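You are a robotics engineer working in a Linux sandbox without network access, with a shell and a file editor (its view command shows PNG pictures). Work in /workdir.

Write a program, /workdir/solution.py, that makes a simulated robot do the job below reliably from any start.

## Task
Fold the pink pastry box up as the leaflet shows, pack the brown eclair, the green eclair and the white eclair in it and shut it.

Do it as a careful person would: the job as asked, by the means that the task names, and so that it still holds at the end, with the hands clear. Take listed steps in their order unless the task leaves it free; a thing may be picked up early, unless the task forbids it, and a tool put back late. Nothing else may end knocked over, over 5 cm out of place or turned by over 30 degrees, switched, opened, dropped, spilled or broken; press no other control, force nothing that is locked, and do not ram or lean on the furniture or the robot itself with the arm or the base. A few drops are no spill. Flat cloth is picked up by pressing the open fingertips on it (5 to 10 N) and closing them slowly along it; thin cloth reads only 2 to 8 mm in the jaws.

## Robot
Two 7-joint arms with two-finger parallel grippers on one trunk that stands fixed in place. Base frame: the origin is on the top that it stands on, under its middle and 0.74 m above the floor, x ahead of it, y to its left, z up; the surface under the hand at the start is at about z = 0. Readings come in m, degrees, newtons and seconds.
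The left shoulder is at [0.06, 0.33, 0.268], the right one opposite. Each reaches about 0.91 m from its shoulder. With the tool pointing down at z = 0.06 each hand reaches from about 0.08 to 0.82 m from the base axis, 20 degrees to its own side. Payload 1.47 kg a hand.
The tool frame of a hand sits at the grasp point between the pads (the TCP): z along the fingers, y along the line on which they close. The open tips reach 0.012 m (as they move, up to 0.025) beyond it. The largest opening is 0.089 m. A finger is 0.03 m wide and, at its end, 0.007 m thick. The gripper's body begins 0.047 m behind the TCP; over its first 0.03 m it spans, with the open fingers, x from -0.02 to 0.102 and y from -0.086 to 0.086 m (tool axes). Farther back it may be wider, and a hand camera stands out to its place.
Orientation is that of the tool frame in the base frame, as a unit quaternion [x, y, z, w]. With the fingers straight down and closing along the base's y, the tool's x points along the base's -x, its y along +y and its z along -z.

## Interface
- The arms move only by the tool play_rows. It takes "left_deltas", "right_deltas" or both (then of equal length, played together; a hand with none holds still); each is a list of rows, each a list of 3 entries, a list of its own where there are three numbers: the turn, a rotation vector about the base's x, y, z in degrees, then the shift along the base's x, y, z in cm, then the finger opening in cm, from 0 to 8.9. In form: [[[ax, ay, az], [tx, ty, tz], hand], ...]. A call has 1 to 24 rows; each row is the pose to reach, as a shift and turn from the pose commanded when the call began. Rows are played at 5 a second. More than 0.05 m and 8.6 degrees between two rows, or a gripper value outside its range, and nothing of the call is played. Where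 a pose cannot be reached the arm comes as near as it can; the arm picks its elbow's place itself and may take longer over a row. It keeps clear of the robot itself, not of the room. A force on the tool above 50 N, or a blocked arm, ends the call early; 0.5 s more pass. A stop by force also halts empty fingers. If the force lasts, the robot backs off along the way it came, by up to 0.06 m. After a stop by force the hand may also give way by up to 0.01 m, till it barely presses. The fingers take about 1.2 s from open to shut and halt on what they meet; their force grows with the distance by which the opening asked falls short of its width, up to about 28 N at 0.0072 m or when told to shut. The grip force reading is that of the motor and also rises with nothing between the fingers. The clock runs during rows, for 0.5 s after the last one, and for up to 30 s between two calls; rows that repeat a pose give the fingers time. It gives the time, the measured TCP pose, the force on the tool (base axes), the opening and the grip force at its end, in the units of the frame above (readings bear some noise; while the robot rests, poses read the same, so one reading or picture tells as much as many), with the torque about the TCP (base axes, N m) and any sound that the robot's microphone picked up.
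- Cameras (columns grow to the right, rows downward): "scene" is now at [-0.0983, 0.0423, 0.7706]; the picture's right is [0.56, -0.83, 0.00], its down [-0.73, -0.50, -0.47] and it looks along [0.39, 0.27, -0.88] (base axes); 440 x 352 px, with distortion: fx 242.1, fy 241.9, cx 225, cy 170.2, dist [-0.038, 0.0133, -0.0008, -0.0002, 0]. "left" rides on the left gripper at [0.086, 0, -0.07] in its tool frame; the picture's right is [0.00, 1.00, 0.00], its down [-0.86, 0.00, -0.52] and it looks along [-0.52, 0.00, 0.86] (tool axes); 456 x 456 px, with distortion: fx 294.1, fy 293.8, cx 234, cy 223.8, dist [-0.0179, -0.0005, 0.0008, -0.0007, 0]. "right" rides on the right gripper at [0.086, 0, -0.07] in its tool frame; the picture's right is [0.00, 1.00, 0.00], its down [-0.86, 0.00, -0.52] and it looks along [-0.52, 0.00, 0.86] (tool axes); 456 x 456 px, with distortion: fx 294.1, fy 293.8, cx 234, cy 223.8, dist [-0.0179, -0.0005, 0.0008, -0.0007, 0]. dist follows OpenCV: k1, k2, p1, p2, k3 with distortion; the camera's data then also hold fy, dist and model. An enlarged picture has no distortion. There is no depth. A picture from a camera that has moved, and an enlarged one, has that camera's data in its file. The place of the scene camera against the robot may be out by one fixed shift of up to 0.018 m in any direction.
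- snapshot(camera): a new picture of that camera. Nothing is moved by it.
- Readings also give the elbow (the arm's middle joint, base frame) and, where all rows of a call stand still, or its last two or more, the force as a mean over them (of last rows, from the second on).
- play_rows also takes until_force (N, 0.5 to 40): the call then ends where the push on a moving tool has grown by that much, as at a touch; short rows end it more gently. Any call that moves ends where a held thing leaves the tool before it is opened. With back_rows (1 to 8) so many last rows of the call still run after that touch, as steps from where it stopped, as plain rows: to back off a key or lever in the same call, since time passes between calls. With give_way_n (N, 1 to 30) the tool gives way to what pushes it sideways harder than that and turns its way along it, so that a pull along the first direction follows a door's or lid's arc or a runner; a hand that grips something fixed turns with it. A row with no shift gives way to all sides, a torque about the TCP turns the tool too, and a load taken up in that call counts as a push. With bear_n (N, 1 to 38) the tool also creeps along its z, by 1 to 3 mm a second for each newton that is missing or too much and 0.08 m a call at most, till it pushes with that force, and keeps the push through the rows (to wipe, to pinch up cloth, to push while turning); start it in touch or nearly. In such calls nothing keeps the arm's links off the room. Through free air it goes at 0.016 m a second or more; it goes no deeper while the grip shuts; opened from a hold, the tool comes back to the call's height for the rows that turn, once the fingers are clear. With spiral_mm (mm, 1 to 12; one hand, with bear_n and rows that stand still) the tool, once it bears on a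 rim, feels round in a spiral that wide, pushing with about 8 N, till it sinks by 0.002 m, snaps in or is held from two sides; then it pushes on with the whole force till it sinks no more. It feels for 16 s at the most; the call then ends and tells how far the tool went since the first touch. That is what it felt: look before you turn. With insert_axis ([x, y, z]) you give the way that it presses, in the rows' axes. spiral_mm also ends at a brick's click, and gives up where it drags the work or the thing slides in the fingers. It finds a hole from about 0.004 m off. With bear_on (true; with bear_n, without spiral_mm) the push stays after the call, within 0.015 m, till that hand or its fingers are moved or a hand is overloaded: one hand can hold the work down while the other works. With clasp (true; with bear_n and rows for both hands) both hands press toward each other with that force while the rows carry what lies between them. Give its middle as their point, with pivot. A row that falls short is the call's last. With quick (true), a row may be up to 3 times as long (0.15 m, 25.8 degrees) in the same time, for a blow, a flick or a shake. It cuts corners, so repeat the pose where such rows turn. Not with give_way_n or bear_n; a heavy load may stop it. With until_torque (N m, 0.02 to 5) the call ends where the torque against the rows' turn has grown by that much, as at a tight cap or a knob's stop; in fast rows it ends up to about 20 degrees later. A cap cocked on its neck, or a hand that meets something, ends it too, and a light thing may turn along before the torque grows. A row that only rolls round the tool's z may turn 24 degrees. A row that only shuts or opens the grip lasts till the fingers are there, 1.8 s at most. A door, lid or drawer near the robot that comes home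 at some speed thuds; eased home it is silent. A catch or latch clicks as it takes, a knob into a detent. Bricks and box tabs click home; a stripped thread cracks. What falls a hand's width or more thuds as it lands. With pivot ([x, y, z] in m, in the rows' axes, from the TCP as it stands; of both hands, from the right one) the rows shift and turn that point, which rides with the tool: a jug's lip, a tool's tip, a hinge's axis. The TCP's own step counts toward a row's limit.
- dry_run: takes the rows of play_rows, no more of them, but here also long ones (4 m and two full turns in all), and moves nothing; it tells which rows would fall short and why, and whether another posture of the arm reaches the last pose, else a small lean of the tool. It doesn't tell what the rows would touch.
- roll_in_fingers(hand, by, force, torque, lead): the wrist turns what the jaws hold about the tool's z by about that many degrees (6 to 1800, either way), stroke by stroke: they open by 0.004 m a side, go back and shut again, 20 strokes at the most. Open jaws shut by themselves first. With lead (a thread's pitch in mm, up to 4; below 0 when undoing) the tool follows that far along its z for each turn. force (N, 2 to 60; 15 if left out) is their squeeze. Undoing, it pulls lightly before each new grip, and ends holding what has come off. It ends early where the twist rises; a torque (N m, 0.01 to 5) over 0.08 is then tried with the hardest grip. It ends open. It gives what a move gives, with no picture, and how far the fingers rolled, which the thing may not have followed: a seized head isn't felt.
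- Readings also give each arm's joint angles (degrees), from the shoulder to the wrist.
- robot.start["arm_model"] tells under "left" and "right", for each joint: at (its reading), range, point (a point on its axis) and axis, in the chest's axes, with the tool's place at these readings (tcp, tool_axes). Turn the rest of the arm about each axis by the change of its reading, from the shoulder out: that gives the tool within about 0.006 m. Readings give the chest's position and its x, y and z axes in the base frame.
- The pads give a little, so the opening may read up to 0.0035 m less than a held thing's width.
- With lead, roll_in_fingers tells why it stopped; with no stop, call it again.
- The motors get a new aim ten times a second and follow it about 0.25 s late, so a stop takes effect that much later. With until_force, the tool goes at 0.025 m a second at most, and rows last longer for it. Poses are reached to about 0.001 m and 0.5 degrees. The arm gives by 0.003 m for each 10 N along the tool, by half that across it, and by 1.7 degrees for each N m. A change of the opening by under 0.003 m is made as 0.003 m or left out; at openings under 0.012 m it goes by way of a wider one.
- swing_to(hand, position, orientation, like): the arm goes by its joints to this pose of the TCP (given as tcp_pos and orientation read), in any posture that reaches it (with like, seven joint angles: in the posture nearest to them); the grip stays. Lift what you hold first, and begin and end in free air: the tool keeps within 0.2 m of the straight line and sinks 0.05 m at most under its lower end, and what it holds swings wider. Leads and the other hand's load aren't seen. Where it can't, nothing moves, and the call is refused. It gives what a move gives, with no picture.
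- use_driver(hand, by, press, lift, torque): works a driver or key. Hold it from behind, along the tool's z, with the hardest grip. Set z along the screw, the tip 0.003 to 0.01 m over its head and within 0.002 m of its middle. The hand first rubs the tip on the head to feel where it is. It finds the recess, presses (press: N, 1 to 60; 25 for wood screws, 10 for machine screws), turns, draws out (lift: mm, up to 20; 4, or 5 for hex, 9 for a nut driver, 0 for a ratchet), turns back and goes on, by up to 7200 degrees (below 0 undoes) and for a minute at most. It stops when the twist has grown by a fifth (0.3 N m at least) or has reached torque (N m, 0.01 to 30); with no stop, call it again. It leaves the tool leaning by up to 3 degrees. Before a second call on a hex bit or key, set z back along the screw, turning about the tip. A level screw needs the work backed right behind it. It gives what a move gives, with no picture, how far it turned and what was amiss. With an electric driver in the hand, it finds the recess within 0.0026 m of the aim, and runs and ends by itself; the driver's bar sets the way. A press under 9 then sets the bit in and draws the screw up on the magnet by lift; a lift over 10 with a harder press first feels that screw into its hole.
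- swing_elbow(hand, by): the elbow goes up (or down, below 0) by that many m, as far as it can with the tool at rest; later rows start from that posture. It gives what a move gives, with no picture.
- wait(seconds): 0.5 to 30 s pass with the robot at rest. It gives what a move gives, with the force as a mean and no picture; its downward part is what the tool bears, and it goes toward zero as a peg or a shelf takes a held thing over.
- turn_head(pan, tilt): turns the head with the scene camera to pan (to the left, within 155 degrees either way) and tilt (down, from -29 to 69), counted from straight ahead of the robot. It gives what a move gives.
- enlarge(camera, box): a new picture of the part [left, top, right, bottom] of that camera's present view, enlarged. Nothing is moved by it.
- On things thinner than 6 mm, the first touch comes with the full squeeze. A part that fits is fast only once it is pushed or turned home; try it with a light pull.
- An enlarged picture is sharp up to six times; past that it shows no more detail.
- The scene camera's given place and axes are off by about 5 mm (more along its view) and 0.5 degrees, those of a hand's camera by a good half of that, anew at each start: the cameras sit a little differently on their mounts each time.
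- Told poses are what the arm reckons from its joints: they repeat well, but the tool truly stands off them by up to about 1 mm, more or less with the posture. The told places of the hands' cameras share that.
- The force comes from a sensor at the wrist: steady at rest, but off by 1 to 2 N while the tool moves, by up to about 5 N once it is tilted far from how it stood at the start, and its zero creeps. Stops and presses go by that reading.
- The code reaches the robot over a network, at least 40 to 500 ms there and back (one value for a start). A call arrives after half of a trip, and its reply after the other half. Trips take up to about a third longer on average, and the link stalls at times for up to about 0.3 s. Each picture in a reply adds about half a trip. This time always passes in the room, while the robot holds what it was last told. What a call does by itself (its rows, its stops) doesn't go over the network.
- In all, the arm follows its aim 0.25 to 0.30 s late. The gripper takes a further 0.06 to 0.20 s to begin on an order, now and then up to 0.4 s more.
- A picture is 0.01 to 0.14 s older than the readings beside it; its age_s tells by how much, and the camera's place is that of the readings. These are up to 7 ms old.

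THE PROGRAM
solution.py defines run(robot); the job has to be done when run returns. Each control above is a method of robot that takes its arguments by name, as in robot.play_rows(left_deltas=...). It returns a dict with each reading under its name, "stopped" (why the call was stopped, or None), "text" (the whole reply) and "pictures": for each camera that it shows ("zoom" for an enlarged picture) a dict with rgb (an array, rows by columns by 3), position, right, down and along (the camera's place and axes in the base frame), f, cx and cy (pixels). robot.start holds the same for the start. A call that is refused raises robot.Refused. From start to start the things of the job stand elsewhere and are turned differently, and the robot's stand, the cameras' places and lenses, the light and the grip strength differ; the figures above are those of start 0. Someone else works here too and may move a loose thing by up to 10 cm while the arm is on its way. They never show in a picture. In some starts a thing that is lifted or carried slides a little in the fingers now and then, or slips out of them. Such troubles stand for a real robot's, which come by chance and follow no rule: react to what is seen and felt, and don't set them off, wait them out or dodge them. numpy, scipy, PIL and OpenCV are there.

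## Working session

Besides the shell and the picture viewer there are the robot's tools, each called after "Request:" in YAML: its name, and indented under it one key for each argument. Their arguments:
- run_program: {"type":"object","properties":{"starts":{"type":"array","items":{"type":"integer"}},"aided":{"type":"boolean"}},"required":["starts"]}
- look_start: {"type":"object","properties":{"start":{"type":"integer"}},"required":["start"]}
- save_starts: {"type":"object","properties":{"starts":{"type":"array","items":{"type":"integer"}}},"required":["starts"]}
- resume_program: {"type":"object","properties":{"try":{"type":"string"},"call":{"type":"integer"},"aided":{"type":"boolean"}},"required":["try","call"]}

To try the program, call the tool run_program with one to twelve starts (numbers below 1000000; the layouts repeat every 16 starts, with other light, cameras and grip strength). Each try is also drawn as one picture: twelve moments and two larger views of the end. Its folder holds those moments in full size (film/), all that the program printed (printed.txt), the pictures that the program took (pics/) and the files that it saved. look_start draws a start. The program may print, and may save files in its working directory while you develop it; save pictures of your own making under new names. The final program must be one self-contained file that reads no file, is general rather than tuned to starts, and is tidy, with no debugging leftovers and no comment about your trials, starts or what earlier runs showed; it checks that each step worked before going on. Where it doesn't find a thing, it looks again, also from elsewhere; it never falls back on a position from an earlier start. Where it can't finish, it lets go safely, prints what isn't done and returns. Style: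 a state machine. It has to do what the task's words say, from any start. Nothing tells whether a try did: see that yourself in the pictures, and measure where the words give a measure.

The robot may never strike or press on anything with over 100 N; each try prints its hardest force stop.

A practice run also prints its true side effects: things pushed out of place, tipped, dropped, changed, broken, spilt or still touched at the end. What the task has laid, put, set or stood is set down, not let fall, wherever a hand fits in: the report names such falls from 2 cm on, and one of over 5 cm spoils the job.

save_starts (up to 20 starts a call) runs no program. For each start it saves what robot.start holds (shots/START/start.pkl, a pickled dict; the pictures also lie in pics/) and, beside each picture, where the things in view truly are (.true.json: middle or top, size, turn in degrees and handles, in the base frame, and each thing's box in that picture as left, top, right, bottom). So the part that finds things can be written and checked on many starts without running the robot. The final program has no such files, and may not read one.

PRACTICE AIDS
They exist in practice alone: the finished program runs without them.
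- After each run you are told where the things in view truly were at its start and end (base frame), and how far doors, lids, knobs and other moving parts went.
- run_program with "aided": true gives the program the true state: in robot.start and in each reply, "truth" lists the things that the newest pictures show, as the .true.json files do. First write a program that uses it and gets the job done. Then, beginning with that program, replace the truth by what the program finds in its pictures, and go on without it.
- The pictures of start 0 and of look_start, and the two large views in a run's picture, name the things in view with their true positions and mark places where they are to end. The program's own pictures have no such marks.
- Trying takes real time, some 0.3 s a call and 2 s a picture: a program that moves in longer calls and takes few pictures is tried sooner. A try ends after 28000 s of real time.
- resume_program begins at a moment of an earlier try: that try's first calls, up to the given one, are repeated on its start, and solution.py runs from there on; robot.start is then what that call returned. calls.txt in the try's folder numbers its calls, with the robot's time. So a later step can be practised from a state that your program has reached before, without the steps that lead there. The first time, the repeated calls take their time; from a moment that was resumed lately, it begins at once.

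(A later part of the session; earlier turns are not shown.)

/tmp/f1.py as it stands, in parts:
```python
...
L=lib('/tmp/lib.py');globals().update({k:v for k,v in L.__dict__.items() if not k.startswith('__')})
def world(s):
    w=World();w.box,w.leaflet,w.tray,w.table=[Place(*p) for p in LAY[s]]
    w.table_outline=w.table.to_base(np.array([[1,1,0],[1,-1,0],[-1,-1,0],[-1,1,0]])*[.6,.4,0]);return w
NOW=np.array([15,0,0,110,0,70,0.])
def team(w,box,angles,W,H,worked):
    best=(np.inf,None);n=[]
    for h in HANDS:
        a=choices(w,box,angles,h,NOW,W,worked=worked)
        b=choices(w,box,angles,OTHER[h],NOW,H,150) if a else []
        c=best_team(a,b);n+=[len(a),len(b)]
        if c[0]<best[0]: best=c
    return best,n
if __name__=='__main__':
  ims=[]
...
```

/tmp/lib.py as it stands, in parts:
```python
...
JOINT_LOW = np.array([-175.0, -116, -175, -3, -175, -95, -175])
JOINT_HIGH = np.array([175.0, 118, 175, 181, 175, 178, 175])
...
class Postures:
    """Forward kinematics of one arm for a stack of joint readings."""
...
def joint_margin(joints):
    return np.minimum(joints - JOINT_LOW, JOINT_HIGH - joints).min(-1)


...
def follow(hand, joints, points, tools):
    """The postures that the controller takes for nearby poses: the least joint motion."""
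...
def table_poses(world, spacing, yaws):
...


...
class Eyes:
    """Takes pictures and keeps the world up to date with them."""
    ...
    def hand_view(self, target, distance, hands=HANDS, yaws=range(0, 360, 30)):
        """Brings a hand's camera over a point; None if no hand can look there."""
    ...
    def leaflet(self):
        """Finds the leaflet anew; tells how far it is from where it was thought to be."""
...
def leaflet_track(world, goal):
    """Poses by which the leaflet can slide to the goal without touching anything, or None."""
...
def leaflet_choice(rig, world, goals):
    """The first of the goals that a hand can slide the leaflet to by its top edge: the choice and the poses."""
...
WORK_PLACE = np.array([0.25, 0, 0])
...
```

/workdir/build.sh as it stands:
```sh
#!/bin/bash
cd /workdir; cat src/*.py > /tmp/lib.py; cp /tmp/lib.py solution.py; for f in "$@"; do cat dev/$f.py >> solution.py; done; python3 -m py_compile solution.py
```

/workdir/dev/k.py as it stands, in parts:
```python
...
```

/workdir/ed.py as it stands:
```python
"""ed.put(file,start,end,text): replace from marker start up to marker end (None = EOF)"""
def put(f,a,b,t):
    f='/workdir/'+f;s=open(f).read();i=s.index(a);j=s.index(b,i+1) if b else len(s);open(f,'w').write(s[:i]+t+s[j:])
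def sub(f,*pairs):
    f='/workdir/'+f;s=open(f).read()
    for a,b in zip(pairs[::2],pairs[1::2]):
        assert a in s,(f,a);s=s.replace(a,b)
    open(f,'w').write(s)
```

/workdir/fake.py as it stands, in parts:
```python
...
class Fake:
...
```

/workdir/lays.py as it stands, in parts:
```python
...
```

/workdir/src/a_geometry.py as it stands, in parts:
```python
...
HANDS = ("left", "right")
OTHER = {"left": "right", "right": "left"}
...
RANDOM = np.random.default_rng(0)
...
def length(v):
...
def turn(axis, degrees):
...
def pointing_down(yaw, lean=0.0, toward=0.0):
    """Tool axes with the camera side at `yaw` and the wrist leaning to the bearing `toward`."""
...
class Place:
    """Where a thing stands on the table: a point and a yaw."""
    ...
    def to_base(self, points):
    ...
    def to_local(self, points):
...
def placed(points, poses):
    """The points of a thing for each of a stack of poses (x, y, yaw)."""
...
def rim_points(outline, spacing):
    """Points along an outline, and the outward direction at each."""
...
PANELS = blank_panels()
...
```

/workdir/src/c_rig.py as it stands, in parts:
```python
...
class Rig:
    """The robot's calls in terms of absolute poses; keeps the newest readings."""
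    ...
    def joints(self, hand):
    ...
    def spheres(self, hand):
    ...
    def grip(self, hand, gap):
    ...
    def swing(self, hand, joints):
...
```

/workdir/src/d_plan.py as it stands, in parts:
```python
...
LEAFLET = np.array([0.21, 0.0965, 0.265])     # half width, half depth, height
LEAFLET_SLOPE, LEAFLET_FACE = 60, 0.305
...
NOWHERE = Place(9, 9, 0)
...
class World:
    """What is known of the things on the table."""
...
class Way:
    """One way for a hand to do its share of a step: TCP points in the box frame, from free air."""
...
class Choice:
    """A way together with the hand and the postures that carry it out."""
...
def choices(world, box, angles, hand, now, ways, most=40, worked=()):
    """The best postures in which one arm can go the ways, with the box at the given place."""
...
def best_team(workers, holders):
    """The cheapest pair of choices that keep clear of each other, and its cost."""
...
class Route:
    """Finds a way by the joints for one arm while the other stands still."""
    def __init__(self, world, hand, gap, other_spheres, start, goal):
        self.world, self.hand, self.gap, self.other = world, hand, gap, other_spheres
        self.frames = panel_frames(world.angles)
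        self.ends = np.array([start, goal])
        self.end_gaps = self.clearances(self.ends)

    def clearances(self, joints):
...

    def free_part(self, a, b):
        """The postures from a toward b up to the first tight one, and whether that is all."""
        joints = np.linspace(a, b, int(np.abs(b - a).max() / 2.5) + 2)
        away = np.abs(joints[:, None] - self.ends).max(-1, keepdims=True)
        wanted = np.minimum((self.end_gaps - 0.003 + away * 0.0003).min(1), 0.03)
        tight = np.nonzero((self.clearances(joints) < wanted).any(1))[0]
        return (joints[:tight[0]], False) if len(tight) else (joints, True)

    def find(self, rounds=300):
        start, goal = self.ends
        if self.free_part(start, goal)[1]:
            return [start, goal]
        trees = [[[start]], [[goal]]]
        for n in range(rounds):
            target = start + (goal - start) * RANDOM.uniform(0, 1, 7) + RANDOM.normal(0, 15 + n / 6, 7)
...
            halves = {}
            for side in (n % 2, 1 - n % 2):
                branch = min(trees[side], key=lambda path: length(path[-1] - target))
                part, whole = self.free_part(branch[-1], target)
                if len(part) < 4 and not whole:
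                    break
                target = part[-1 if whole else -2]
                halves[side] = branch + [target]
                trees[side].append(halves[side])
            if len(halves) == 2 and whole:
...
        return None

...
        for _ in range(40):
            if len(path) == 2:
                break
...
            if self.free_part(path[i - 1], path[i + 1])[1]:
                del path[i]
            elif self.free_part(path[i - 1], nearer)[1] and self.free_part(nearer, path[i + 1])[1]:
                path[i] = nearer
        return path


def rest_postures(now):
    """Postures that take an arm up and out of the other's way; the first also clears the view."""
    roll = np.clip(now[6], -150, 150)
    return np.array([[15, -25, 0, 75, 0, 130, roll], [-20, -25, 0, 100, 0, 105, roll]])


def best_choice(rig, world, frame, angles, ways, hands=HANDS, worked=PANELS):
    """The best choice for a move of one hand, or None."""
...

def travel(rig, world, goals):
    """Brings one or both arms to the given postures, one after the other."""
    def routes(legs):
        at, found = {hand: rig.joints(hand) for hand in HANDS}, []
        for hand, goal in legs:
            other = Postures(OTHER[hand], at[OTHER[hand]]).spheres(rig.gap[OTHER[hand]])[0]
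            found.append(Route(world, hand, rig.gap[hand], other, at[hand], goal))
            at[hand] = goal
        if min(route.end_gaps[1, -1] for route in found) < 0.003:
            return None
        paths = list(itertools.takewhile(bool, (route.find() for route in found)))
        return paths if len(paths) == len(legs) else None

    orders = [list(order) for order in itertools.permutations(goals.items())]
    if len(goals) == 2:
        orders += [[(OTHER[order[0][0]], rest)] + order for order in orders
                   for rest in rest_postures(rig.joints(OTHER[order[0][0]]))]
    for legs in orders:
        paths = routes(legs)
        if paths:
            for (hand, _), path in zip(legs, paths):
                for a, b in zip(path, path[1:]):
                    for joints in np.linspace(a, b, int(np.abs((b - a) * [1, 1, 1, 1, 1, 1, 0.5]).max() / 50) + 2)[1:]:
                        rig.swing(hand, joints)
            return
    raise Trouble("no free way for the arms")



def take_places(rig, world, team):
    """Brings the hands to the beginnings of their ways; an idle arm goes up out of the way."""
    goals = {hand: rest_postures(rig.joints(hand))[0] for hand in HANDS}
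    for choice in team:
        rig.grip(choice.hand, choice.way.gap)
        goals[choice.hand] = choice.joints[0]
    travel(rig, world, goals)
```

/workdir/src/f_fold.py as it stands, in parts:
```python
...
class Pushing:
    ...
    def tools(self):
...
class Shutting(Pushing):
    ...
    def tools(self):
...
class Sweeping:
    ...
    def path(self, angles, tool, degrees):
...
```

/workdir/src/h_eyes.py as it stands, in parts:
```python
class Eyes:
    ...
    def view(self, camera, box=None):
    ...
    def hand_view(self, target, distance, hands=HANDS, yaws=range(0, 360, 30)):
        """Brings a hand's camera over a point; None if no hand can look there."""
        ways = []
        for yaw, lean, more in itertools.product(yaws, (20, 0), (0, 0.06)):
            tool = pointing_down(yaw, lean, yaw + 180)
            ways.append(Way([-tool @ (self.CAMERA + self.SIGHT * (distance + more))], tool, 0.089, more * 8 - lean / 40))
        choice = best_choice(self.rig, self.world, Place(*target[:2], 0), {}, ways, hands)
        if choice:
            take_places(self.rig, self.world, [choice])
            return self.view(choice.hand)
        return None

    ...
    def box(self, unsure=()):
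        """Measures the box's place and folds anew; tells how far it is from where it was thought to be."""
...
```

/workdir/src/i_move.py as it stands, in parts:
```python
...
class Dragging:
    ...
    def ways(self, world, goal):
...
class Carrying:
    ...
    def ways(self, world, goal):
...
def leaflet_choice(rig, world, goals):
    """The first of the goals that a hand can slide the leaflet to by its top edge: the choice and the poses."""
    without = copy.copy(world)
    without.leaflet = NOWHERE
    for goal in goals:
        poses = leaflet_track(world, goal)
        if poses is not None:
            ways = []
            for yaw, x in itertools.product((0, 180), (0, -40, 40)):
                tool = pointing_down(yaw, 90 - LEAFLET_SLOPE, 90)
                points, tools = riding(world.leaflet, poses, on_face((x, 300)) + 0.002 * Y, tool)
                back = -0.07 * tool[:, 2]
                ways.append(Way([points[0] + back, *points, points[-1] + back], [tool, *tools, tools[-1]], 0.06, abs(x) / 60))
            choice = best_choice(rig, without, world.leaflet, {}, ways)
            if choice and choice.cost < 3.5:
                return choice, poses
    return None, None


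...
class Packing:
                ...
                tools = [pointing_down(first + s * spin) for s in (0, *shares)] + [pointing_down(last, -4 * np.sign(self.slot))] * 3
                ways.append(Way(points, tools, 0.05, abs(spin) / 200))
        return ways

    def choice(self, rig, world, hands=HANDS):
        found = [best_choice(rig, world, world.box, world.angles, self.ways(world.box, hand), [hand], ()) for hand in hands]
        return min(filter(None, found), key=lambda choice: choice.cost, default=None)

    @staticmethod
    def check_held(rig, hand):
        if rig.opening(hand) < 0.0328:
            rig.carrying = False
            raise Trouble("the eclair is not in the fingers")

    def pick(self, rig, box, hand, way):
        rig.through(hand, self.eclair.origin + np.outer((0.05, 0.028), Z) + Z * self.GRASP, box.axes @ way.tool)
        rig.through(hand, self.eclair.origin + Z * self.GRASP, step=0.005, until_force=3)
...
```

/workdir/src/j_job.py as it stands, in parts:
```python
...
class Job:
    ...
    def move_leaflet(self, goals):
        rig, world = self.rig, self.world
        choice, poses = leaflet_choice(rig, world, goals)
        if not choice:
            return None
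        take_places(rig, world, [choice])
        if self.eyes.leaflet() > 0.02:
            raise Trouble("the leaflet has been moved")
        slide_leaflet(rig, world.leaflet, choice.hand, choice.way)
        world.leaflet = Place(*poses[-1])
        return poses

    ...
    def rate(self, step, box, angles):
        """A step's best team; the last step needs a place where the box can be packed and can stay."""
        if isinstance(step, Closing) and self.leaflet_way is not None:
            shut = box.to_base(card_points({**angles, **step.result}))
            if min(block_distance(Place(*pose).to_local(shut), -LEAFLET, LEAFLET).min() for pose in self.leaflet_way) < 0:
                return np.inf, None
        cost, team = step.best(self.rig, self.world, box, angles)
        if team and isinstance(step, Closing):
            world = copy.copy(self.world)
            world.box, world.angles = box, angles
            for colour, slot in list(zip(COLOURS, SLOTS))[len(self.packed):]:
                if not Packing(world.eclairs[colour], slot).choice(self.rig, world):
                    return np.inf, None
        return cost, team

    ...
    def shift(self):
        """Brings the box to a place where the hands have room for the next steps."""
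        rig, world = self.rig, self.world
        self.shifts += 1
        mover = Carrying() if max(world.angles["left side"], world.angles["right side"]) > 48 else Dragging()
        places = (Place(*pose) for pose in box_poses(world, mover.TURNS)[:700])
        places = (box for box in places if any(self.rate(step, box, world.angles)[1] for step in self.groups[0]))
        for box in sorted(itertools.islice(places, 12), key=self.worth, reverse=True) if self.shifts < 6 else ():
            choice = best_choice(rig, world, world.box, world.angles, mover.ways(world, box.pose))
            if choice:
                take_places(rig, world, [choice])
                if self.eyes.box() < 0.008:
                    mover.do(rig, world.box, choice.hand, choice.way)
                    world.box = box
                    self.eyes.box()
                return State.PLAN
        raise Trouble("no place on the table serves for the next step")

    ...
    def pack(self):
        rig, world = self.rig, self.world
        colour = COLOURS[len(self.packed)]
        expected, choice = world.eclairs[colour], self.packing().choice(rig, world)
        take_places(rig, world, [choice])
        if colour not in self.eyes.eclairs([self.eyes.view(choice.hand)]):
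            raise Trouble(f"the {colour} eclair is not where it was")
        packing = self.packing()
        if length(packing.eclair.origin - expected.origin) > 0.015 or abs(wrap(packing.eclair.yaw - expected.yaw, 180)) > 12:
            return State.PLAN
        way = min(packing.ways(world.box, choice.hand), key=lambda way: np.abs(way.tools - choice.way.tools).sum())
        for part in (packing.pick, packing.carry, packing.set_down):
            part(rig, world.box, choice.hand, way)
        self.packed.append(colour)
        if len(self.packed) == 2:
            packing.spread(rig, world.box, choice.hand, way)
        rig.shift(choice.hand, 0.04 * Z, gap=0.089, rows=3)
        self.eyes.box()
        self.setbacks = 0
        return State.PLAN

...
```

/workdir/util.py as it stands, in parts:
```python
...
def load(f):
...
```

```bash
            if self.move_leaflet(home + near[np.argsort(length(near))]) is None:
                raise Trouble("the leaflet's way back is blocked")
            self.eyes.leaflet()
            if length(self.world.leaflet.pose[:2] - home[:2]) > 0.04:
                raise Trouble("the leaflet is not back in its place")
            self.leaflet_way = None
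        return State.RETIRE

    def recover(self):
        """Lets go of whatever is held, lifts the hands and looks again."""
        rig = self.rig
        for hand in HANDS:
            rig.aim[hand] = rig.pose(hand)
            point, tool = rig.aim[hand]
            if point[2] < 0.12:
                rig.carrying = False
                rig.grip(hand, min(rig.opening(hand) + 0.008, 0.089))
                rig.shift(hand, -tool[:, 2] * min(0.13 - point[2], 0.09))
        self.eyes.box(PANELS)
        return self.resume

    def retire(self):
        take_places(self.rig, self.world, [])
        return State.DONE


def run(robot):
    Job(robot).run()
E
python3 - <<'E'
from ed import *
sub('src/d_plan.py',"NOWHERE = Place","CORNERS = np.array([(1, 1, 0), (-1, 1, 0), (-1, -1, 0), (1, -1, 0)])\nNOWHERE = Place")
put('src/c_rig.py',"        tool = old if tool is None else tool\n","            twist =","""        points = np.reshape(points, (-1, 3))
        tools = np.broadcast_to(old if tools is None else tools, (len(points), 3, 3))
        gap = self.gap[hand] if gap is None else gap
        track = []
        for goal, tool in zip(points, tools):
""")
sub('src/c_rig.py',"def through(self, hand, points, tool=None","def through(self, hand, points, tools=None")
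E
cat > dev/k.py <<'E'


# ---- dev harness: logging and data collection
import time, pickle, sys, traceback
LOG=open('log.txt','w');T0=time.time();LOOKS=[];NCALL=[0];TH={};CUR=[]
np.set_printoptions(precision=3,suppress=True,linewidth=200,legacy='1.25')
def log(*a): print(*a,file=LOG); LOG.flush()
def short(n): return ''.join(w[0] for w in n.split())
def P(p): return '(%d %d %.1f)'%(round(p.pose[0]*1e3),round(p.pose[1]*1e3),wrap(p.yaw))
class Spy:
    def __init__(s,r): s.r=r;s.start=r.start;s.Refused=r.Refused
    def __getattr__(s,n):
        def f(**k):
            NCALL[0]+=1
            try: r=getattr(s.r,n)(**k)
            except s.Refused:
                if n=='swing_to': log('  refused',k['hand'],JOB.rig.joints(k['hand']).round(),np.round(k['like']),JOB.rig.joints(OTHER[k['hand']]).round())
                raise
            if r.get('heard'): log('  heard',r['heard'])
            if n in('snapshot','enlarge') and r.get('pictures'):
                p=dict(next(iter(r['pictures'].values())));p['rgb']=cv2.imencode('.png',np.asarray(p['rgb'],np.uint8))[1]
                p.update(camera=k['camera'],joints={h:JOB.rig.joints(h) for h in HANDS},gap=dict(JOB.rig.gap),truth=r.get('truth'),call=NCALL[0]);CUR.append(p)
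                for t in r.get('truth',[]): TH[t['name']]=t
            return r
        return f
def true_box(angles):
    A,B=[],[];angles=dict(angles)
    for n in PANELS:
        if 'pink pastry box '+n in TH: angles[n]=TH['pink pastry box '+n]['now']
    fr=panel_frames(angles)
    for n,p in PANELS.items():
        t=TH.get('pink pastry box '+n)
        if t and (p.parent=='floor' or 'pink pastry box '+p.parent in TH):
            ax,sh=fr[p.parent]; pv=p.pivot.copy()
            if 'ear' in n: pv[0]=np.sign(pv[0])*.1025
            A.append((ax@pv+sh)[:2]);B.append(t['pivot'][:2])
    b=TH.get('pink pastry box')
    if b: A.append([0,0]);B.append(b['centre'][:2])
    if len(A)<3: return Place(*b['centre'][:2],b['yaw']) if b else None,angles
    A=np.array(A)@[1,1j];B=np.array(B)@[1,1j]
    w=((B-B.mean())*(A-A.mean()).conj()).sum();w/=abs(w);o=B.mean()-w*A.mean()
    return Place(o.real,o.imag,np.degrees(np.angle(w))),angles
def snap_state(j):
    w=j.world
    return dict(call=NCALL[0],places={k:getattr(w,k).pose for k in('box','leaflet','tray','table')},angles=dict(w.angles),eclairs={k:v.pose for k,v in w.eclairs.items()},
      offsets=j.eyes.offsets.copy(),known=j.eyes.known.copy(),groups=[[s.name for s in g] for g in j.groups],packed=list(j.packed),leaflet_way=j.leaflet_way)
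SEEN={};STATES=[]
def wrap_eyes(name):
    f=getattr(Eyes,name)
    def g(self,*a):
        w=self.world;before=snap_state(JOB);old=w.box
        if name!='eclairs': CUR.clear()
        TH.clear()
        try:
            r=f(self,*a)
            if name=='box':
                if not CUR: self.close_view(w.box.to_base(card_points(w.angles)));self.view('left');self.view('right')
                e=''
                if TH:
                    b,an=true_box(w.angles)
                    if USE_TRUTH: w.box=(b or w.box).moved(0,0,0);w.box=Place(*w.box.pose[:2],old.yaw+wrap(w.box.yaw-old.yaw));w.angles.update(an);r=length(w.box.origin-old.origin)
                    elif b: e=f'ERR {P(Place(*(w.box.pose-b.pose)))} '+' '.join(f'{short(n)}{w.angles[n]-v:+.0f}' for n,v in an.items() if abs(w.angles[n]-v)>4)
                ch={n:v for n,v in w.angles.items() if abs(v-SEEN.get(n,0))>2.5};SEEN.update(ch)
                if ch or r>.002 or e: log('  box',P(w.box),*[f'{short(n)}={v:.0f}' for n,v in ch.items()],e)
            elif name=='eclairs': log('  ecl',*[k[0]+P(v) for k,v in r.items()])
            elif name=='leaflet': log('  leaflet',P(w.leaflet),*([TH['leaflet']['centre'],TH['leaflet']['yaw']] if 'leaflet' in TH else []))
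            else: log('  ',name,P(w.box),P(w.leaflet),P(w.table))
            return r
        finally: LOOKS.append(dict(kind=name,args=[list(x) for x in a] if name=='box' else None,before=before,after=snap_state(JOB),pics=list(CUR)));CUR.clear()
    setattr(Eyes,name,g)
def wrap_state(s):
    n=s.name.lower();f=getattr(Job,n)
    def g(self):
        STATES.append((n,snap_state(self)))
        x=''
        if n=='fold': x=self.step.name+' '+' '.join(f'{c.hand[0]}{c.cost:.1f}' for c in self.team)
        if n!='plan': log(s.name,f"#{NCALL[0]} t{self.rig.reading['time_s']:.0f}",x)
        return f(self)
    setattr(Job,n,g)
_at=Job.after_trouble
def at(self,state,e):
    log('TROUBLE',str(e)[:110],*[f.name+':'+str(f.lineno) for f in traceback.extract_tb(e.__traceback__) if f.name not in('g','run','play','call')])
    import io,contextlib
    with contextlib.redirect_stdout(io.StringIO()): r=_at(self,state,e)
    return r if self.setbacks<=MAX_SETBACKS else State.DONE
Job.after_trouble=at
USE_TRUTH=True;MAX_SETBACKS=2;RESUME=None
def run(robot):
    global JOB
    for n in('box','eclairs','leaflet','survey','calibrate'): wrap_eyes(n)
    for s in list(State)[:-1]: wrap_state(s)
    JOB=j=Job(Spy(robot));w=j.world
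    try:
        if RESUME:
            n,s=RESUME;NCALL[0]=s['call']
            for k,v in s['places'].items(): setattr(w,k,Place(*v))
            w.angles=s['angles'];w.eclairs={k:Place(*v) for k,v in s['eclairs'].items()};j.eyes.offsets[:]=s['offsets'];j.eyes.known=s['known'];SEEN.update(w.angles)
            j.groups=[[x for x in g if x.name in k] for g,k in zip(j.groups[len(j.groups)-len(s['groups']):],s['groups'])];j.packed=s['packed'];j.leaflet_way=s['leaflet_way']
            j.survey=lambda:(j.eyes.head_view(0),State[n.upper()])[1]
        j.run()
    except Exception: log(traceback.format_exc()[-900:])
    finally:
        log('END',f"t{j.rig.reading['time_s']:.0f} real {time.time()-T0:.0f} left",sum(map(len,j.groups)),'packed',len(j.packed));pickle.dump(LOOKS,open('looks.pkl','wb'));pickle.dump(STATES,open('states.pkl','wb'))
E
cat > dry.py <<'E'
"""dry.py LAYOUT: the state machine on the kinematic stand-in, with ideal eyes"""
import sys,os;sys.path.insert(0,'/workdir');s=int(sys.argv[1]);os.makedirs(f'/tmp/dry{s}',exist_ok=True);os.chdir(f'/tmp/dry{s}');os.environ['OMP_NUM_THREADS']='1'
from fake import *
from lays import LAY
L=lib();R=Fake(L,{9:25,15:31}.get(s,s));E=L.Eyes;B,LF,TR,TB=[L.Place(*p) for p in LAY[s]]
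def survey(e): w=e.world;w.box,w.leaflet,w.table=B,LF,TB;return [types.SimpleNamespace(sees=lambda p:np.ones(len(p),bool))]
EC={c:L.Place(*TR.to_base([x,0,0])[:2],TR.yaw) for c,x in zip(L.COLOURS,(-.066,0,.066))}
E.survey=survey;E.view=E.close_view=E.head_view=lambda *a:1;E.fit_blank=lambda *a:1;E.leaflet=E.box=lambda *a:0;L.find_eclairs=lambda *a:EC
L.Packing.check_held=lambda *a:None
L.run(R)
E
python3 - <<'E'
from ed import *
sub('fake.py',"            if until_force: rows=rows[:max(1,len(rows)//2)]\n","","'as much as was asked' if until_force else None","")
sub('lays.py',"(.095,-.48,-177),(-.045,-.15,90))}","(.095,-.48,-177),(-.045,-.175,90)),\n7:((.076,.149,16),(-.176,.017,91),(.121,-.168,15),(-.137,.122,90))}","(.35,.18,-90)","(.35,.175,-90)","front=-.38,door=1.39","front=-.37,door=1.255")
E
./build.sh k; (timeout 550 python3 dry.py 8 & timeout 550 python3 dry.py 7; wait); for s in 8 7; do cat /tmp/dry$s/log.txt | tr '\n' '|' | sed 's/|  box//g; s/#[0-9]* //g'; echo; done
```

```text
SURVEY t0 |   survey (98 137 126.0) (303 -37 -134.0) (301 105 -135.0)|FIND_TRAY t9 |  ecl b(378 317 155.0) g(318 345 155.0) w(258 373 155.0)|CLEAR t13 |  leaflet (303 -37 -134.0)|CALIBRATE t13 |   calibrate (98 137 126.0) (303 -37 -134.0) (301 105 -135.0)|SHIFT t35 |FOLD t47 left side r0.8 l1.0 (-7 228 126.0) ls=69 |SHIFT t83 |FOLD t104 right side l1.9 r0.9 (58 244 -176.5) rs=69 |SHIFT t143 |TROUBLE no place on the table serves for the next step shift:1928|RECOVER t143 |SHIFT t147 |TROUBLE no place on the table serves for the next step shift:1928|RECOVER t147 |SHIFT t147 |TROUBLE no place on the table serves for the next step shift:1928|END t147 real 21 left 12 packed 0|
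SURVEY t0 |   survey (76 149 16.0) (-176 17 91.0) (-137 122 90.0)|FIND_TRAY t8 |TROUBLE no free way for the arms find_tray:1834 hand_view:1522 take_places:667 travel:657|RECOVER t9 |FIND_TRAY t9 |TROUBLE no free way for the arms find_tray:1834 hand_view:1522 take_places:667 travel:657|RECOVER t9 |FIND_TRAY t9 |TROUBLE no free way for the arms find_tray:1834 hand_view:1522 take_places:667 travel:657|END t9 real 0 left 14 packed 0|
```

```bash
cd /workdir && cat > /tmp/x.py <<'E'
import sys;sys.path.insert(0,'/tmp');sys.path.insert(0,'/workdir')
from f1 import *
np.set_printoptions(precision=3,suppress=True,linewidth=200,legacy='1.25')
w=world(8);rig=Rig(Fake(L,8))
goals = table_poses(w, 0.04, [w.leaflet.yaw]);room = length(placed(rim_points(CORNERS * LEAFLET, 0.05)[0], goals) - WORK_PLACE).min(1)
ok=[i for i in np.argsort(-room) if room[i]>.12 and leaflet_track(w,goals[i]) is not None];print([(w.table.to_local(goals[i])[:2],room[i].round(2),bool(leaflet_choice(rig,w,[goals[i]])[0])) for i in ok[:12]])
w=world(7);R=Fake(L,7);rig=Rig(R);w.tray=NOWHERE
for h in HANDS: rig.swing(h,rest_postures(rig.joints(h))[0])
def tp(rig,w,team):
    c=team[0];r=Route(w,c.hand,.089,rig.spheres(OTHER[c.hand]),rig.joints(c.hand),c.joints[0]);print(c.hand,r.ends.round(),r.end_gaps,r.find())
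L.take_places=tp;e=Eyes(rig,w);e.view=lambda c:1;e.hand_view(np.array([.057,-.185,0]),.28)
E
python3 /tmp/x.py
```

```text
[(array([-0.36,  0.28]), 0.31, False), (array([-0.36,  0.24]), 0.29, False), (array([-0.32,  0.28]), 0.28, False), (array([-0.36,  0.2 ]), 0.28, False), (array([-0.36,  0.16]), 0.26, False), (array([-0.36,  0.08]), 0.26, False), (array([-0.36,  0.12]), 0.26, False), (array([-0.32,  0.24]), 0.26, False), (array([-0.28,  0.28]), 0.25, False), (array([-0.32,  0.2 ]), 0.24, False), (array([-0.32,  0.16]), 0.23, False), (array([-0.28,  0.24]), 0.22, False)]
left [[  15.  -25.    0.   75.    0.  130. -150.]
 [  58.    4.   23.  123.   23.   48.  -84.]] [[ 0.169 12.175  0.209  0.471  0.177  0.141  0.237  0.064  0.577  0.568  0.383]
 [ 0.147 12.255  0.277  0.052  0.093  0.141  0.216  0.181  0.184  0.164 -0.016]] [array([  15.,  -25.,    0.,   75.,    0.,  130., -150.]), array([ 57.594,   4.326,  23.31 , 122.924,  23.027,  48.165, -84.   ])]
```

```bash
cd /workdir && python3 - <<'E'
from ed import *
put('src/d_plan.py','def rest_postures','def travel','''def resting(rig, hand):
    """Postures that take an arm up and out of the other's way; the first also clears the view."""
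    roll = np.clip(rig.joints(hand)[6], -150, 150)
    return [Choice(hand, Way([Z], np.eye(3), rig.gap[hand]), np.array([[swivel, -25, 0, 75, 0, 130, roll]]), cost)
            for swivel, cost in ((15, 0), (-15, 0.3), (50, 0.6))]


def lone_team(rig, world, frame, angles, ways, hands=HANDS, worked=PANELS):
    """The cost and the choices for a move of one hand while the other rests."""
    return min((best_team(choices(world, frame, angles, hand, rig.joints(hand), ways, 40, worked), resting(rig, OTHER[hand]))
                for hand in hands), key=lambda team: team[0])


''')
put('src/d_plan.py','def take_places',None,'''def take_places(rig, world, team):
    """Brings the hands to the beginnings of their ways."""
    for choice in team:
        rig.grip(choice.hand, choice.way.gap)
    travel(rig, world, {choice.hand: choice.joints[0] for choice in team})
''')
put('src/d_plan.py','        orders += [[(OTHER','    for legs in','''        orders += [[(order[1][0], rest.joints[0])] + order for order in orders for rest in resting(rig, order[1][0])[:2]]
''')
put('src/h_eyes.py',"        choice = best_choice","        return None",'''        team = lone_team(self.rig, self.world, Place(*target[:2], 0), {}, ways, hands)[1]
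        if team:
            take_places(self.rig, self.world, team)
            return self.view(team[0].hand)
''')
put('src/i_move.py',"            choice = best_choice","    return None, None",'''            cost, team = lone_team(rig, without, world.leaflet, {}, ways)
            if cost < 4:
                return team, poses
''')
put('src/i_move.py',"    def choice(self","    @staticmethod",'''    def team(self, rig, world):
        return min((lone_team(rig, world, world.box, world.angles, self.ways(world.box, hand), [hand], ()) for hand in HANDS),
                   key=lambda team: team[0])[1]

''')
sub('src/i_move.py',"leaflet_choice","leaflet_team","the choice and","the team and")
sub('src/j_job.py',"rest_postures(rig.joints(hand))[0","resting(rig, hand)[0].joints[0","choice, poses = leaflet_choice","team, poses = leaflet_team","if not choice:","if not team:","[choice])","team)","choice.hand","team[0].hand","choice.way","team[0].way",".choice(",".team(","expected, choice","expected, team",
"choice = best_choice(rig, world, world.box, world.angles, mover.ways(world, box.pose))","team = lone_team(rig, world, world.box, world.angles, mover.ways(world, box.pose))[1]","if choice:","if team:","self.world, [])","self.world, [resting(self.rig, hand)[0] for hand in HANDS])")
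E
./build.sh k; cat > /tmp/x.py <<'E'
import sys;sys.path.insert(0,'/tmp');sys.path.insert(0,'/workdir')
from f1 import *
np.set_printoptions(precision=3,suppress=True,linewidth=200,legacy='1.25')
w=world(8);rig=Rig(Fake(L,8))
def lt(rig,w,fr,an,ways):
    for h in HANDS: print(h,[len(choices(w,fr,an,h,NOW,[Way(y.points[:k],y.tools[:k],.06) for y in ways],99,PANELS)) for k in range(1,len(ways[0].points)+1)])
    r=lone_team(rig,w,fr,an,ways);print(r[0]);return r
L.lone_team=lt
for g in ((-.36,.16),(-.36,.08)): leaflet_team(rig,w,[w.table.to_base([*g,0])+Z*w.leaflet.yaw])
E
python3 /tmp/x.py
```

```text
left [0, 0, 0, 0, 0, 0, 0, 0, 0, 0, 0, 0, 0]
right [34, 32, 34, 32, 30, 9, 0, 0, 0, 0, 0, 0, 0]
inf
left [0, 0, 0, 0, 0, 0, 0, 0, 0, 0, 0, 0, 0, 0]
right [34, 32, 34, 33, 33, 33, 30, 29, 21, 10, 0, 0, 0, 0]
inf
```

```bash
cd /workdir && python3 - <<'E'
from ed import *
sub('src/i_move.py',"for yaw, x in itertools.product((0, 180), (0, -40, 40)):\n                tool = pointing_down(yaw, 90 - LEAFLET_SLOPE, 90)",
"for yaw, x, slant in itertools.product((0, 180), range(-160, 161, 80), (0, -30, 30)):\n                tool = turn(X, LEAFLET_SLOPE - 90) @ pointing_down(yaw, slant)","abs(x) / 60","abs(x) / 200 + abs(slant) / 100")
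E
./build.sh k; python3 /tmp/x.py; cat > d.sh <<'E'
#!/bin/bash
cd /workdir; echo "$@" | tr ' ' '\n' | xargs -P2 -I{} timeout 900 python3 dry.py {}
for s in "$@"; do echo -n "$s: "; grep -v 'survey\|SURVEY\|FIND\|ecl \|CALIB\|calib' /tmp/dry$s/log.txt | tr '\n' '|' | sed 's/|  box//g; s/#[0-9]* t[0-9]* //g; s/FOLD //g; s/ [a-z]*=[0-9]*//g' | python3 -c "
import sys,re;s=sys.stdin.read();last=[0]
def f(m):
    r='' if m[0]==last[0] else m[0];last[0]=m[0];return r
print(re.sub(r' \([-\d. ]*\)',f,s))"; done
E
chmod +x d.sh; ./d.sh 8 7
```

```text
left [99, 95, 95, 95, 81, 79, 66, 48, 12, 2, 0, 0, 0]
right [99, 99, 99, 99, 99, 77, 66, 42, 35, 25, 26, 16, 0]
inf
left [99, 95, 95, 95, 92, 89, 69, 66, 51, 49, 37, 37, 11, 7]
right [99, 99, 99, 99, 99, 99, 99, 95, 81, 59, 36, 36, 15, 16]
1.3827479373600884
8: CLEAR |  leaflet (303 -37 -134.0)|  leaflet (612 303 -134.0)|SHIFT |right side r0.2 l0.6 (213 37 126.0) |left side l0.5 r0.2 |left back ear l0.4 r0.7 |SHIFT |right back ear l0.4 r0.7 (272 3 167.4) |left front ear r0.2 l0.3 |right front ear l0.7 r0.8 |front wall l0.3 r0.6 |inner wall l0.3 r1.0 r0.9|TROUBLE no free way for the arms fold:1934 travel:657|RECOVER  |inner wall l0.2 r0.8 r1.0|TROUBLE no free way for the arms fold:1934 travel:657|RECOVER |inner wall l0.2 r0.8 r1.0|TROUBLE no free way for the arms fold:1934 travel:657|END t379 real 63 left 7 packed 0|
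7: CLEAR |right side l1.0 r0.8 (76 149 16.0) |SHIFT |left side r0.3 l1.1 (161 147 20.9) |right back ear r0.7 l1.0 |SHIFT |left back ear r0.6 l1.4 (179 117 11.2) |right front ear r0.1 l2.3|TROUBLE no free way for the arms fold:1930 take_places:665 travel:657|RECOVER |right front ear r0.1 l2.3 |SHIFT |left front ear r1.1 l0.8 (173 171 -13.2) |front wall r0.9 l1.2 |inner wall r0.2 l1.4 l1.8|TROUBLE no free way for the arms fold:1934 travel:657|RECOVER  |inner wall r0.2 l1.0 l1.9|TROUBLE no free way for the arms fold:1934 travel:657|RECOVER |inner wall r0.2 l1.0 l1.9|TROUBLE no free way for the arms fold:1934 travel:657|END t440 real 59 left 7 packed 0|
```

```bash
cd /workdir && python3 - <<'E'
from ed import *
sub('dev/k.py',"USE_TRUTH=True;","""_tr=travel
def travel(rig,world,goals):
    try: _tr(rig,world,goals)
    except Trouble as e:
        if 'no free' in str(e): pickle.dump((snap_state(JOB),{h:rig.joints(h) for h in HANDS},dict(rig.gap),goals),open(f'route{NCALL[0]}.pkl','wb'))
        raise
USE_TRUTH=True;""")
E
./build.sh k; rm -f /tmp/dry*/route*; ./d.sh 8 7 >/dev/null; cat > /tmp/r.py <<'E'
import sys,glob;sys.path.insert(0,'/tmp');sys.path.insert(0,'/workdir')
from f1 import *
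np.set_printoptions(precision=3,suppress=True,linewidth=200,legacy='1.25')
def mkworld(s):
    w=World()
    for k,v in s['places'].items(): setattr(w,k,Place(*v))
    w.angles=dict(s['angles']);w.eclairs={k:Place(*v) for k,v in s['eclairs'].items()};return w
if __name__=='__main__':
  ims=[]
  for f in sys.argv[1:]:
    s,q,gap,goals=pickle.load(open(f,'rb'));w=mkworld(s)
    for h,g in goals.items():
        o=OTHER[h];r=Route(w,h,gap[h],Postures(o,q[o]).spheres(gap[o])[0],q[h],g);t=time.time();print(f[-14:],h,*r.ends.astype(int),*(r.end_gaps*1e3).clip(-99,99).astype(int),bool(r.find()),round(time.time()-t,1))
E
python3 /tmp/r.py /tmp/dry[78]/route*
```

```text
7/route129.pkl right [  68   20   17  113   -8   47 -130] [  40    8   16  128   -3   43 -132] [99 99 99 28 90 99 99 99 18 73 23] [ 99  99  99  99  99  99  99  99  38  73 -52] True 0.1
7/route129.pkl left [-154  -25 -150  109    7   77  -11] [  17   18  -50  144 -160  -61 -100] [99 72 99 99 99 99 99 99 62 74 23] [ 99  99  99  99  99  99  54  99  71  69 -31] False 1.3
7/route213.pkl left [ 158   22 -154  164 -150  -41 -124] [143   4  -8 156 137 -49  68] [99 99 99 99 99 99 37 99 18 60 46] [43 99 99 99 46 99 24 99 25 75 26] False 1.5
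7/route227.pkl left [ 158   22 -154  164 -150  -41 -124] [143   4  -8 156 137 -49  68] [99 99 99 99 99 99 37 99 18 60 46] [43 99 99 99 46 99 24 99 25 75 26] False 1.6
7/route241.pkl left [ 158   22 -154  164 -150  -41 -124] [143   4  -8 156 137 -49  68] [99 99 99 99 99 99 37 99 18 60 46] [43 99 99 99 46 99 24 99 25 75 26] False 1.6
8/route168.pkl right [ -53  -26   79  151 -109  -43 -107] [-58 -12 143 131 -40  51  36] [99 99 99 99 99 99 71 99 18 60 39] [99 99 99 99 51 99 99 99 25 75 26] False 0.8
8/route182.pkl right [ -53  -26   79  151 -109  -43 -107] [-39 -16 122 132 -33  48 -60] [99 99 99 99 99 99 71 99 18 60 37] [99 99 99 99 41 96 99 99 33 83 24] False 0.7
8/route196.pkl right [ -53  -26   79  151 -109  -43 -107] [-39 -16 122 132 -33  48 -60] [99 99 99 99 99 99 71 99 18 60 37] [99 99 99 99 41 96 99 99 33 83 24] False 0.8
```

```bash
cd /workdir && python3 - <<'E'
from ed import *
put('src/d_plan.py',"    def free_part","def resting",'''    def free_part(self, a, b):
        """The postures from a toward b up to the first tight one, and whether that is all."""
        joints = np.linspace(a, b, int(np.abs(b - a).max() / 2.5) + 2)
        for first in range(0, len(joints), 16):
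            part = joints[first:first + 16]
            away = np.abs(part[:, None] - self.ends).max(-1, keepdims=True)
            wanted = np.minimum((self.end_gaps - 0.003 + away * self.margin / 100).min(1), self.margin)
            tight = np.nonzero((self.clearances(part) < wanted).any(1))[0]
            if len(tight):
                return joints[:first + tight[0]], False
        return joints, True

    def lifted(self, joints):
        """Paths that take the tool straight up from a posture, each a little higher."""
        paths, arm = [[joints]], Postures(self.hand, joints)
        for height in np.arange(0.05, 0.3, 0.05):
            higher = follow(self.hand, paths[-1][-1][None], arm.tcp + height * Z, arm.tool)[0][0]
            if joint_margin(higher) < 5 or not self.free_part(paths[-1][-1], higher)[1]:
                break
            paths.append(paths[-1] + [higher])
        return paths

    def find(self, rounds=1200):
        """Grows a tree of paths from either end till they meet; later rounds ask for less room."""
        start, goal = self.ends
        if self.free_part(start, goal)[1]:
            return [start, goal]
        trees = [self.lifted(start), self.lifted(goal)]
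        for n in range(rounds):
            self.margin = 0.03 if n < rounds / 2 else 0.018
            a, b = (tree[RANDOM.integers(len(tree))][-1] for tree in trees)
            target = a + (b - a) * RANDOM.uniform(0, 1, 7) + RANDOM.normal(0, RANDOM.uniform(5, 40), 7)
            target = np.clip(target - RANDOM.uniform(0, 30) * np.eye(7)[3], JOINT_LOW + 8, JOINT_HIGH - 8)
            halves = {}
            for side in (n % 2, 1 - n % 2):
                branch = trees[side][length(np.array([path[-1] for path in trees[side]]) - target).argmin()]
                part, whole = self.free_part(branch[-1], target)
                if len(part) < 4 and not whole:
                    break
                target = part[-1 if whole else -2]
                halves[side] = branch + [target]
                trees[side].append(halves[side])
            if len(halves) == 2 and whole:
                return self.shortened(halves[0] + halves[1][-2::-1])
        return None

    def shortened(self, path):
        for _ in range(25 * len(path)):
            if len(path) == 2:
                break
            i = RANDOM.integers(1, len(path) - 1)
            nearer = path[i] + ((path[i - 1] + path[i + 1]) / 2 - path[i]) * RANDOM.uniform(0, 1, 7) ** 2
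            if self.free_part(path[i - 1], path[i + 1])[1]:
                del path[i]
            elif self.free_part(path[i - 1], nearer)[1] and self.free_part(nearer, path[i + 1])[1]:
                path[i] = nearer
        return path


''')
sub('src/d_plan.py',"        self.ends = np.array([start, goal])\n","        self.ends, self.margin = np.array([start, goal]), 0.03\n")
E
./build.sh k; python3 /tmp/r.py /tmp/dry[78]/route* | awk '{print $(NF-1),$NF}' | xargs; ./d.sh 8 7 4 6
```

```text
True 0.2 False 1.7 True 4.4 True 2.5 True 3.1 True 4.0 False 2.4 False 2.1
8: CLEAR |  leaflet (303 -37 -134.0)|  leaflet (612 303 -134.0)|SHIFT |left side l0.8 r0.2 (218 89 126.0) |right side r0.8 l0.4 |left back ear r0.4 l0.4 |right back ear r0.6 l0.1 |SHIFT |left front ear r0.6 l0.6 (223 59 172.8) |right front ear l2.3 r0.7 |front wall l0.8 r0.5 |inner wall l0.3 r0.9 r1.6 |right lid wing l1.1 r0.9 |lid flap l0.8 r0.6 |left lid wing l0.8 r0.3 |SHIFT |back wall r1.5 l1.3 (215 124 -165.2) |back wall r1.4 l0.4 |SHIFT |TROUBLE no place on the table serves for the next step shift:1943|RECOVER |SHIFT |TROUBLE no place on the table serves for the next step shift:1943|RECOVER |SHIFT |TROUBLE no place on the table serves for the next step shift:1943|END t533 real 156 left 1 packed 0|
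7: CLEAR |right side l1.0 r0.8 (76 149 16.0) |SHIFT |left side r0.3 l1.2 (154 140 13.7) |right back ear r0.7 l0.6 |SHIFT |left back ear r0.2 l1.0 (154 138 39.0) |SHIFT |right front ear r0.1 l1.1 (166 193 -1.6) |left front ear r0.5 l0.6 |front wall r0.7 l1.4 |SHIFT |inner wall r0.6 l1.5 l1.1 (178 176 -8.8) |lid flap l1.1 r0.7 |SHIFT |left lid wing l1.5 r0.5 (73 160 -62.4) |SHIFT |TROUBLE no place on the table serves for the next step shift:1943|RECOVER |SHIFT |TROUBLE no place on the table serves for the next step shift:1943|RECOVER |SHIFT |TROUBLE no place on the table serves for the next step shift:1943|END t481 real 214 left 4 packed 0|
4: CLEAR |  leaflet (426 260 -93.0)|  leaflet (470 535 -93.0)|left side r0.3 l1.5 (137 196 179.0) |SHIFT |right side r1.1 l0.7 (224 175 144.6) |right back ear r0.2 l0.4 |left back ear r0.2 l0.3 |left front ear r0.6 l1.1 |SHIFT |right front ear l2.5 r0.3 (271 141 -175.1) |front wall l0.7 r0.4 |inner wall l0.2 r0.9 r0.8 |left lid wing r0.7 l0.9 |lid flap r0.6 l0.9 |right lid wing l1.5 r0.8 |back wall r1.0 l1.2 |back wall r0.8 l0.5 |SHIFT |PACK |PACK |PACK |lid r0.8 l1.3 (233 271 -174.4) |RESTORE |  leaflet (470 535 -93.0)|  leaflet|  leaflet (426 260 -93.0)|RETIRE |END t716 real 142 left 0 packed 3|
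6: CLEAR |  leaflet (324 30 -140.0)|  leaflet (669 247 -140.0)|left side r0.2 l1.4 (221 262 137.0) |SHIFT |right side l1.5 r0.2 (280 144 130.4) |right back ear r0.1 l0.3 |left back ear r0.2 l0.0 |right front ear l0.3 r1.2 |left front ear r1.4 l1.3 |front wall l0.3 r0.4 |inner wall l0.5 r0.9 r0.8 |left lid wing r0.9 l1.3 |SHIFT |lid flap l0.5 r0.6 (315 165 153.0) |SHIFT |right lid wing r0.5 l0.8 (337 199 160.4) |back wall r0.7 l0.6 |back wall r1.5 l0.4 |SHIFT |PACK |PACK |PACK |lid r0.7 l0.8 (251 310 -166.4) |RESTORE |  leaflet (669 247 -140.0)|  leaflet|  leaflet (324 30 -140.0)|RETIRE |END t722 real 165 left 0 packed 3|
```

```bash
cd /workdir
cat > lg.sh <<'E'
#!/bin/bash
cd /workdir; n=${1:-$(ls runs | tail -1 | cut -c1-3)}
for d in runs/${n}*; do echo -n "== ${d#runs/}: "; cat $d/log.txt | tr '\n' '|' | sed 's/|  box//g; s/FOLD //g; s/ t[0-9]* / /g; s/  */ /g'; echo; done
E
chmod +x lg.sh
```

```text
(no output)
```

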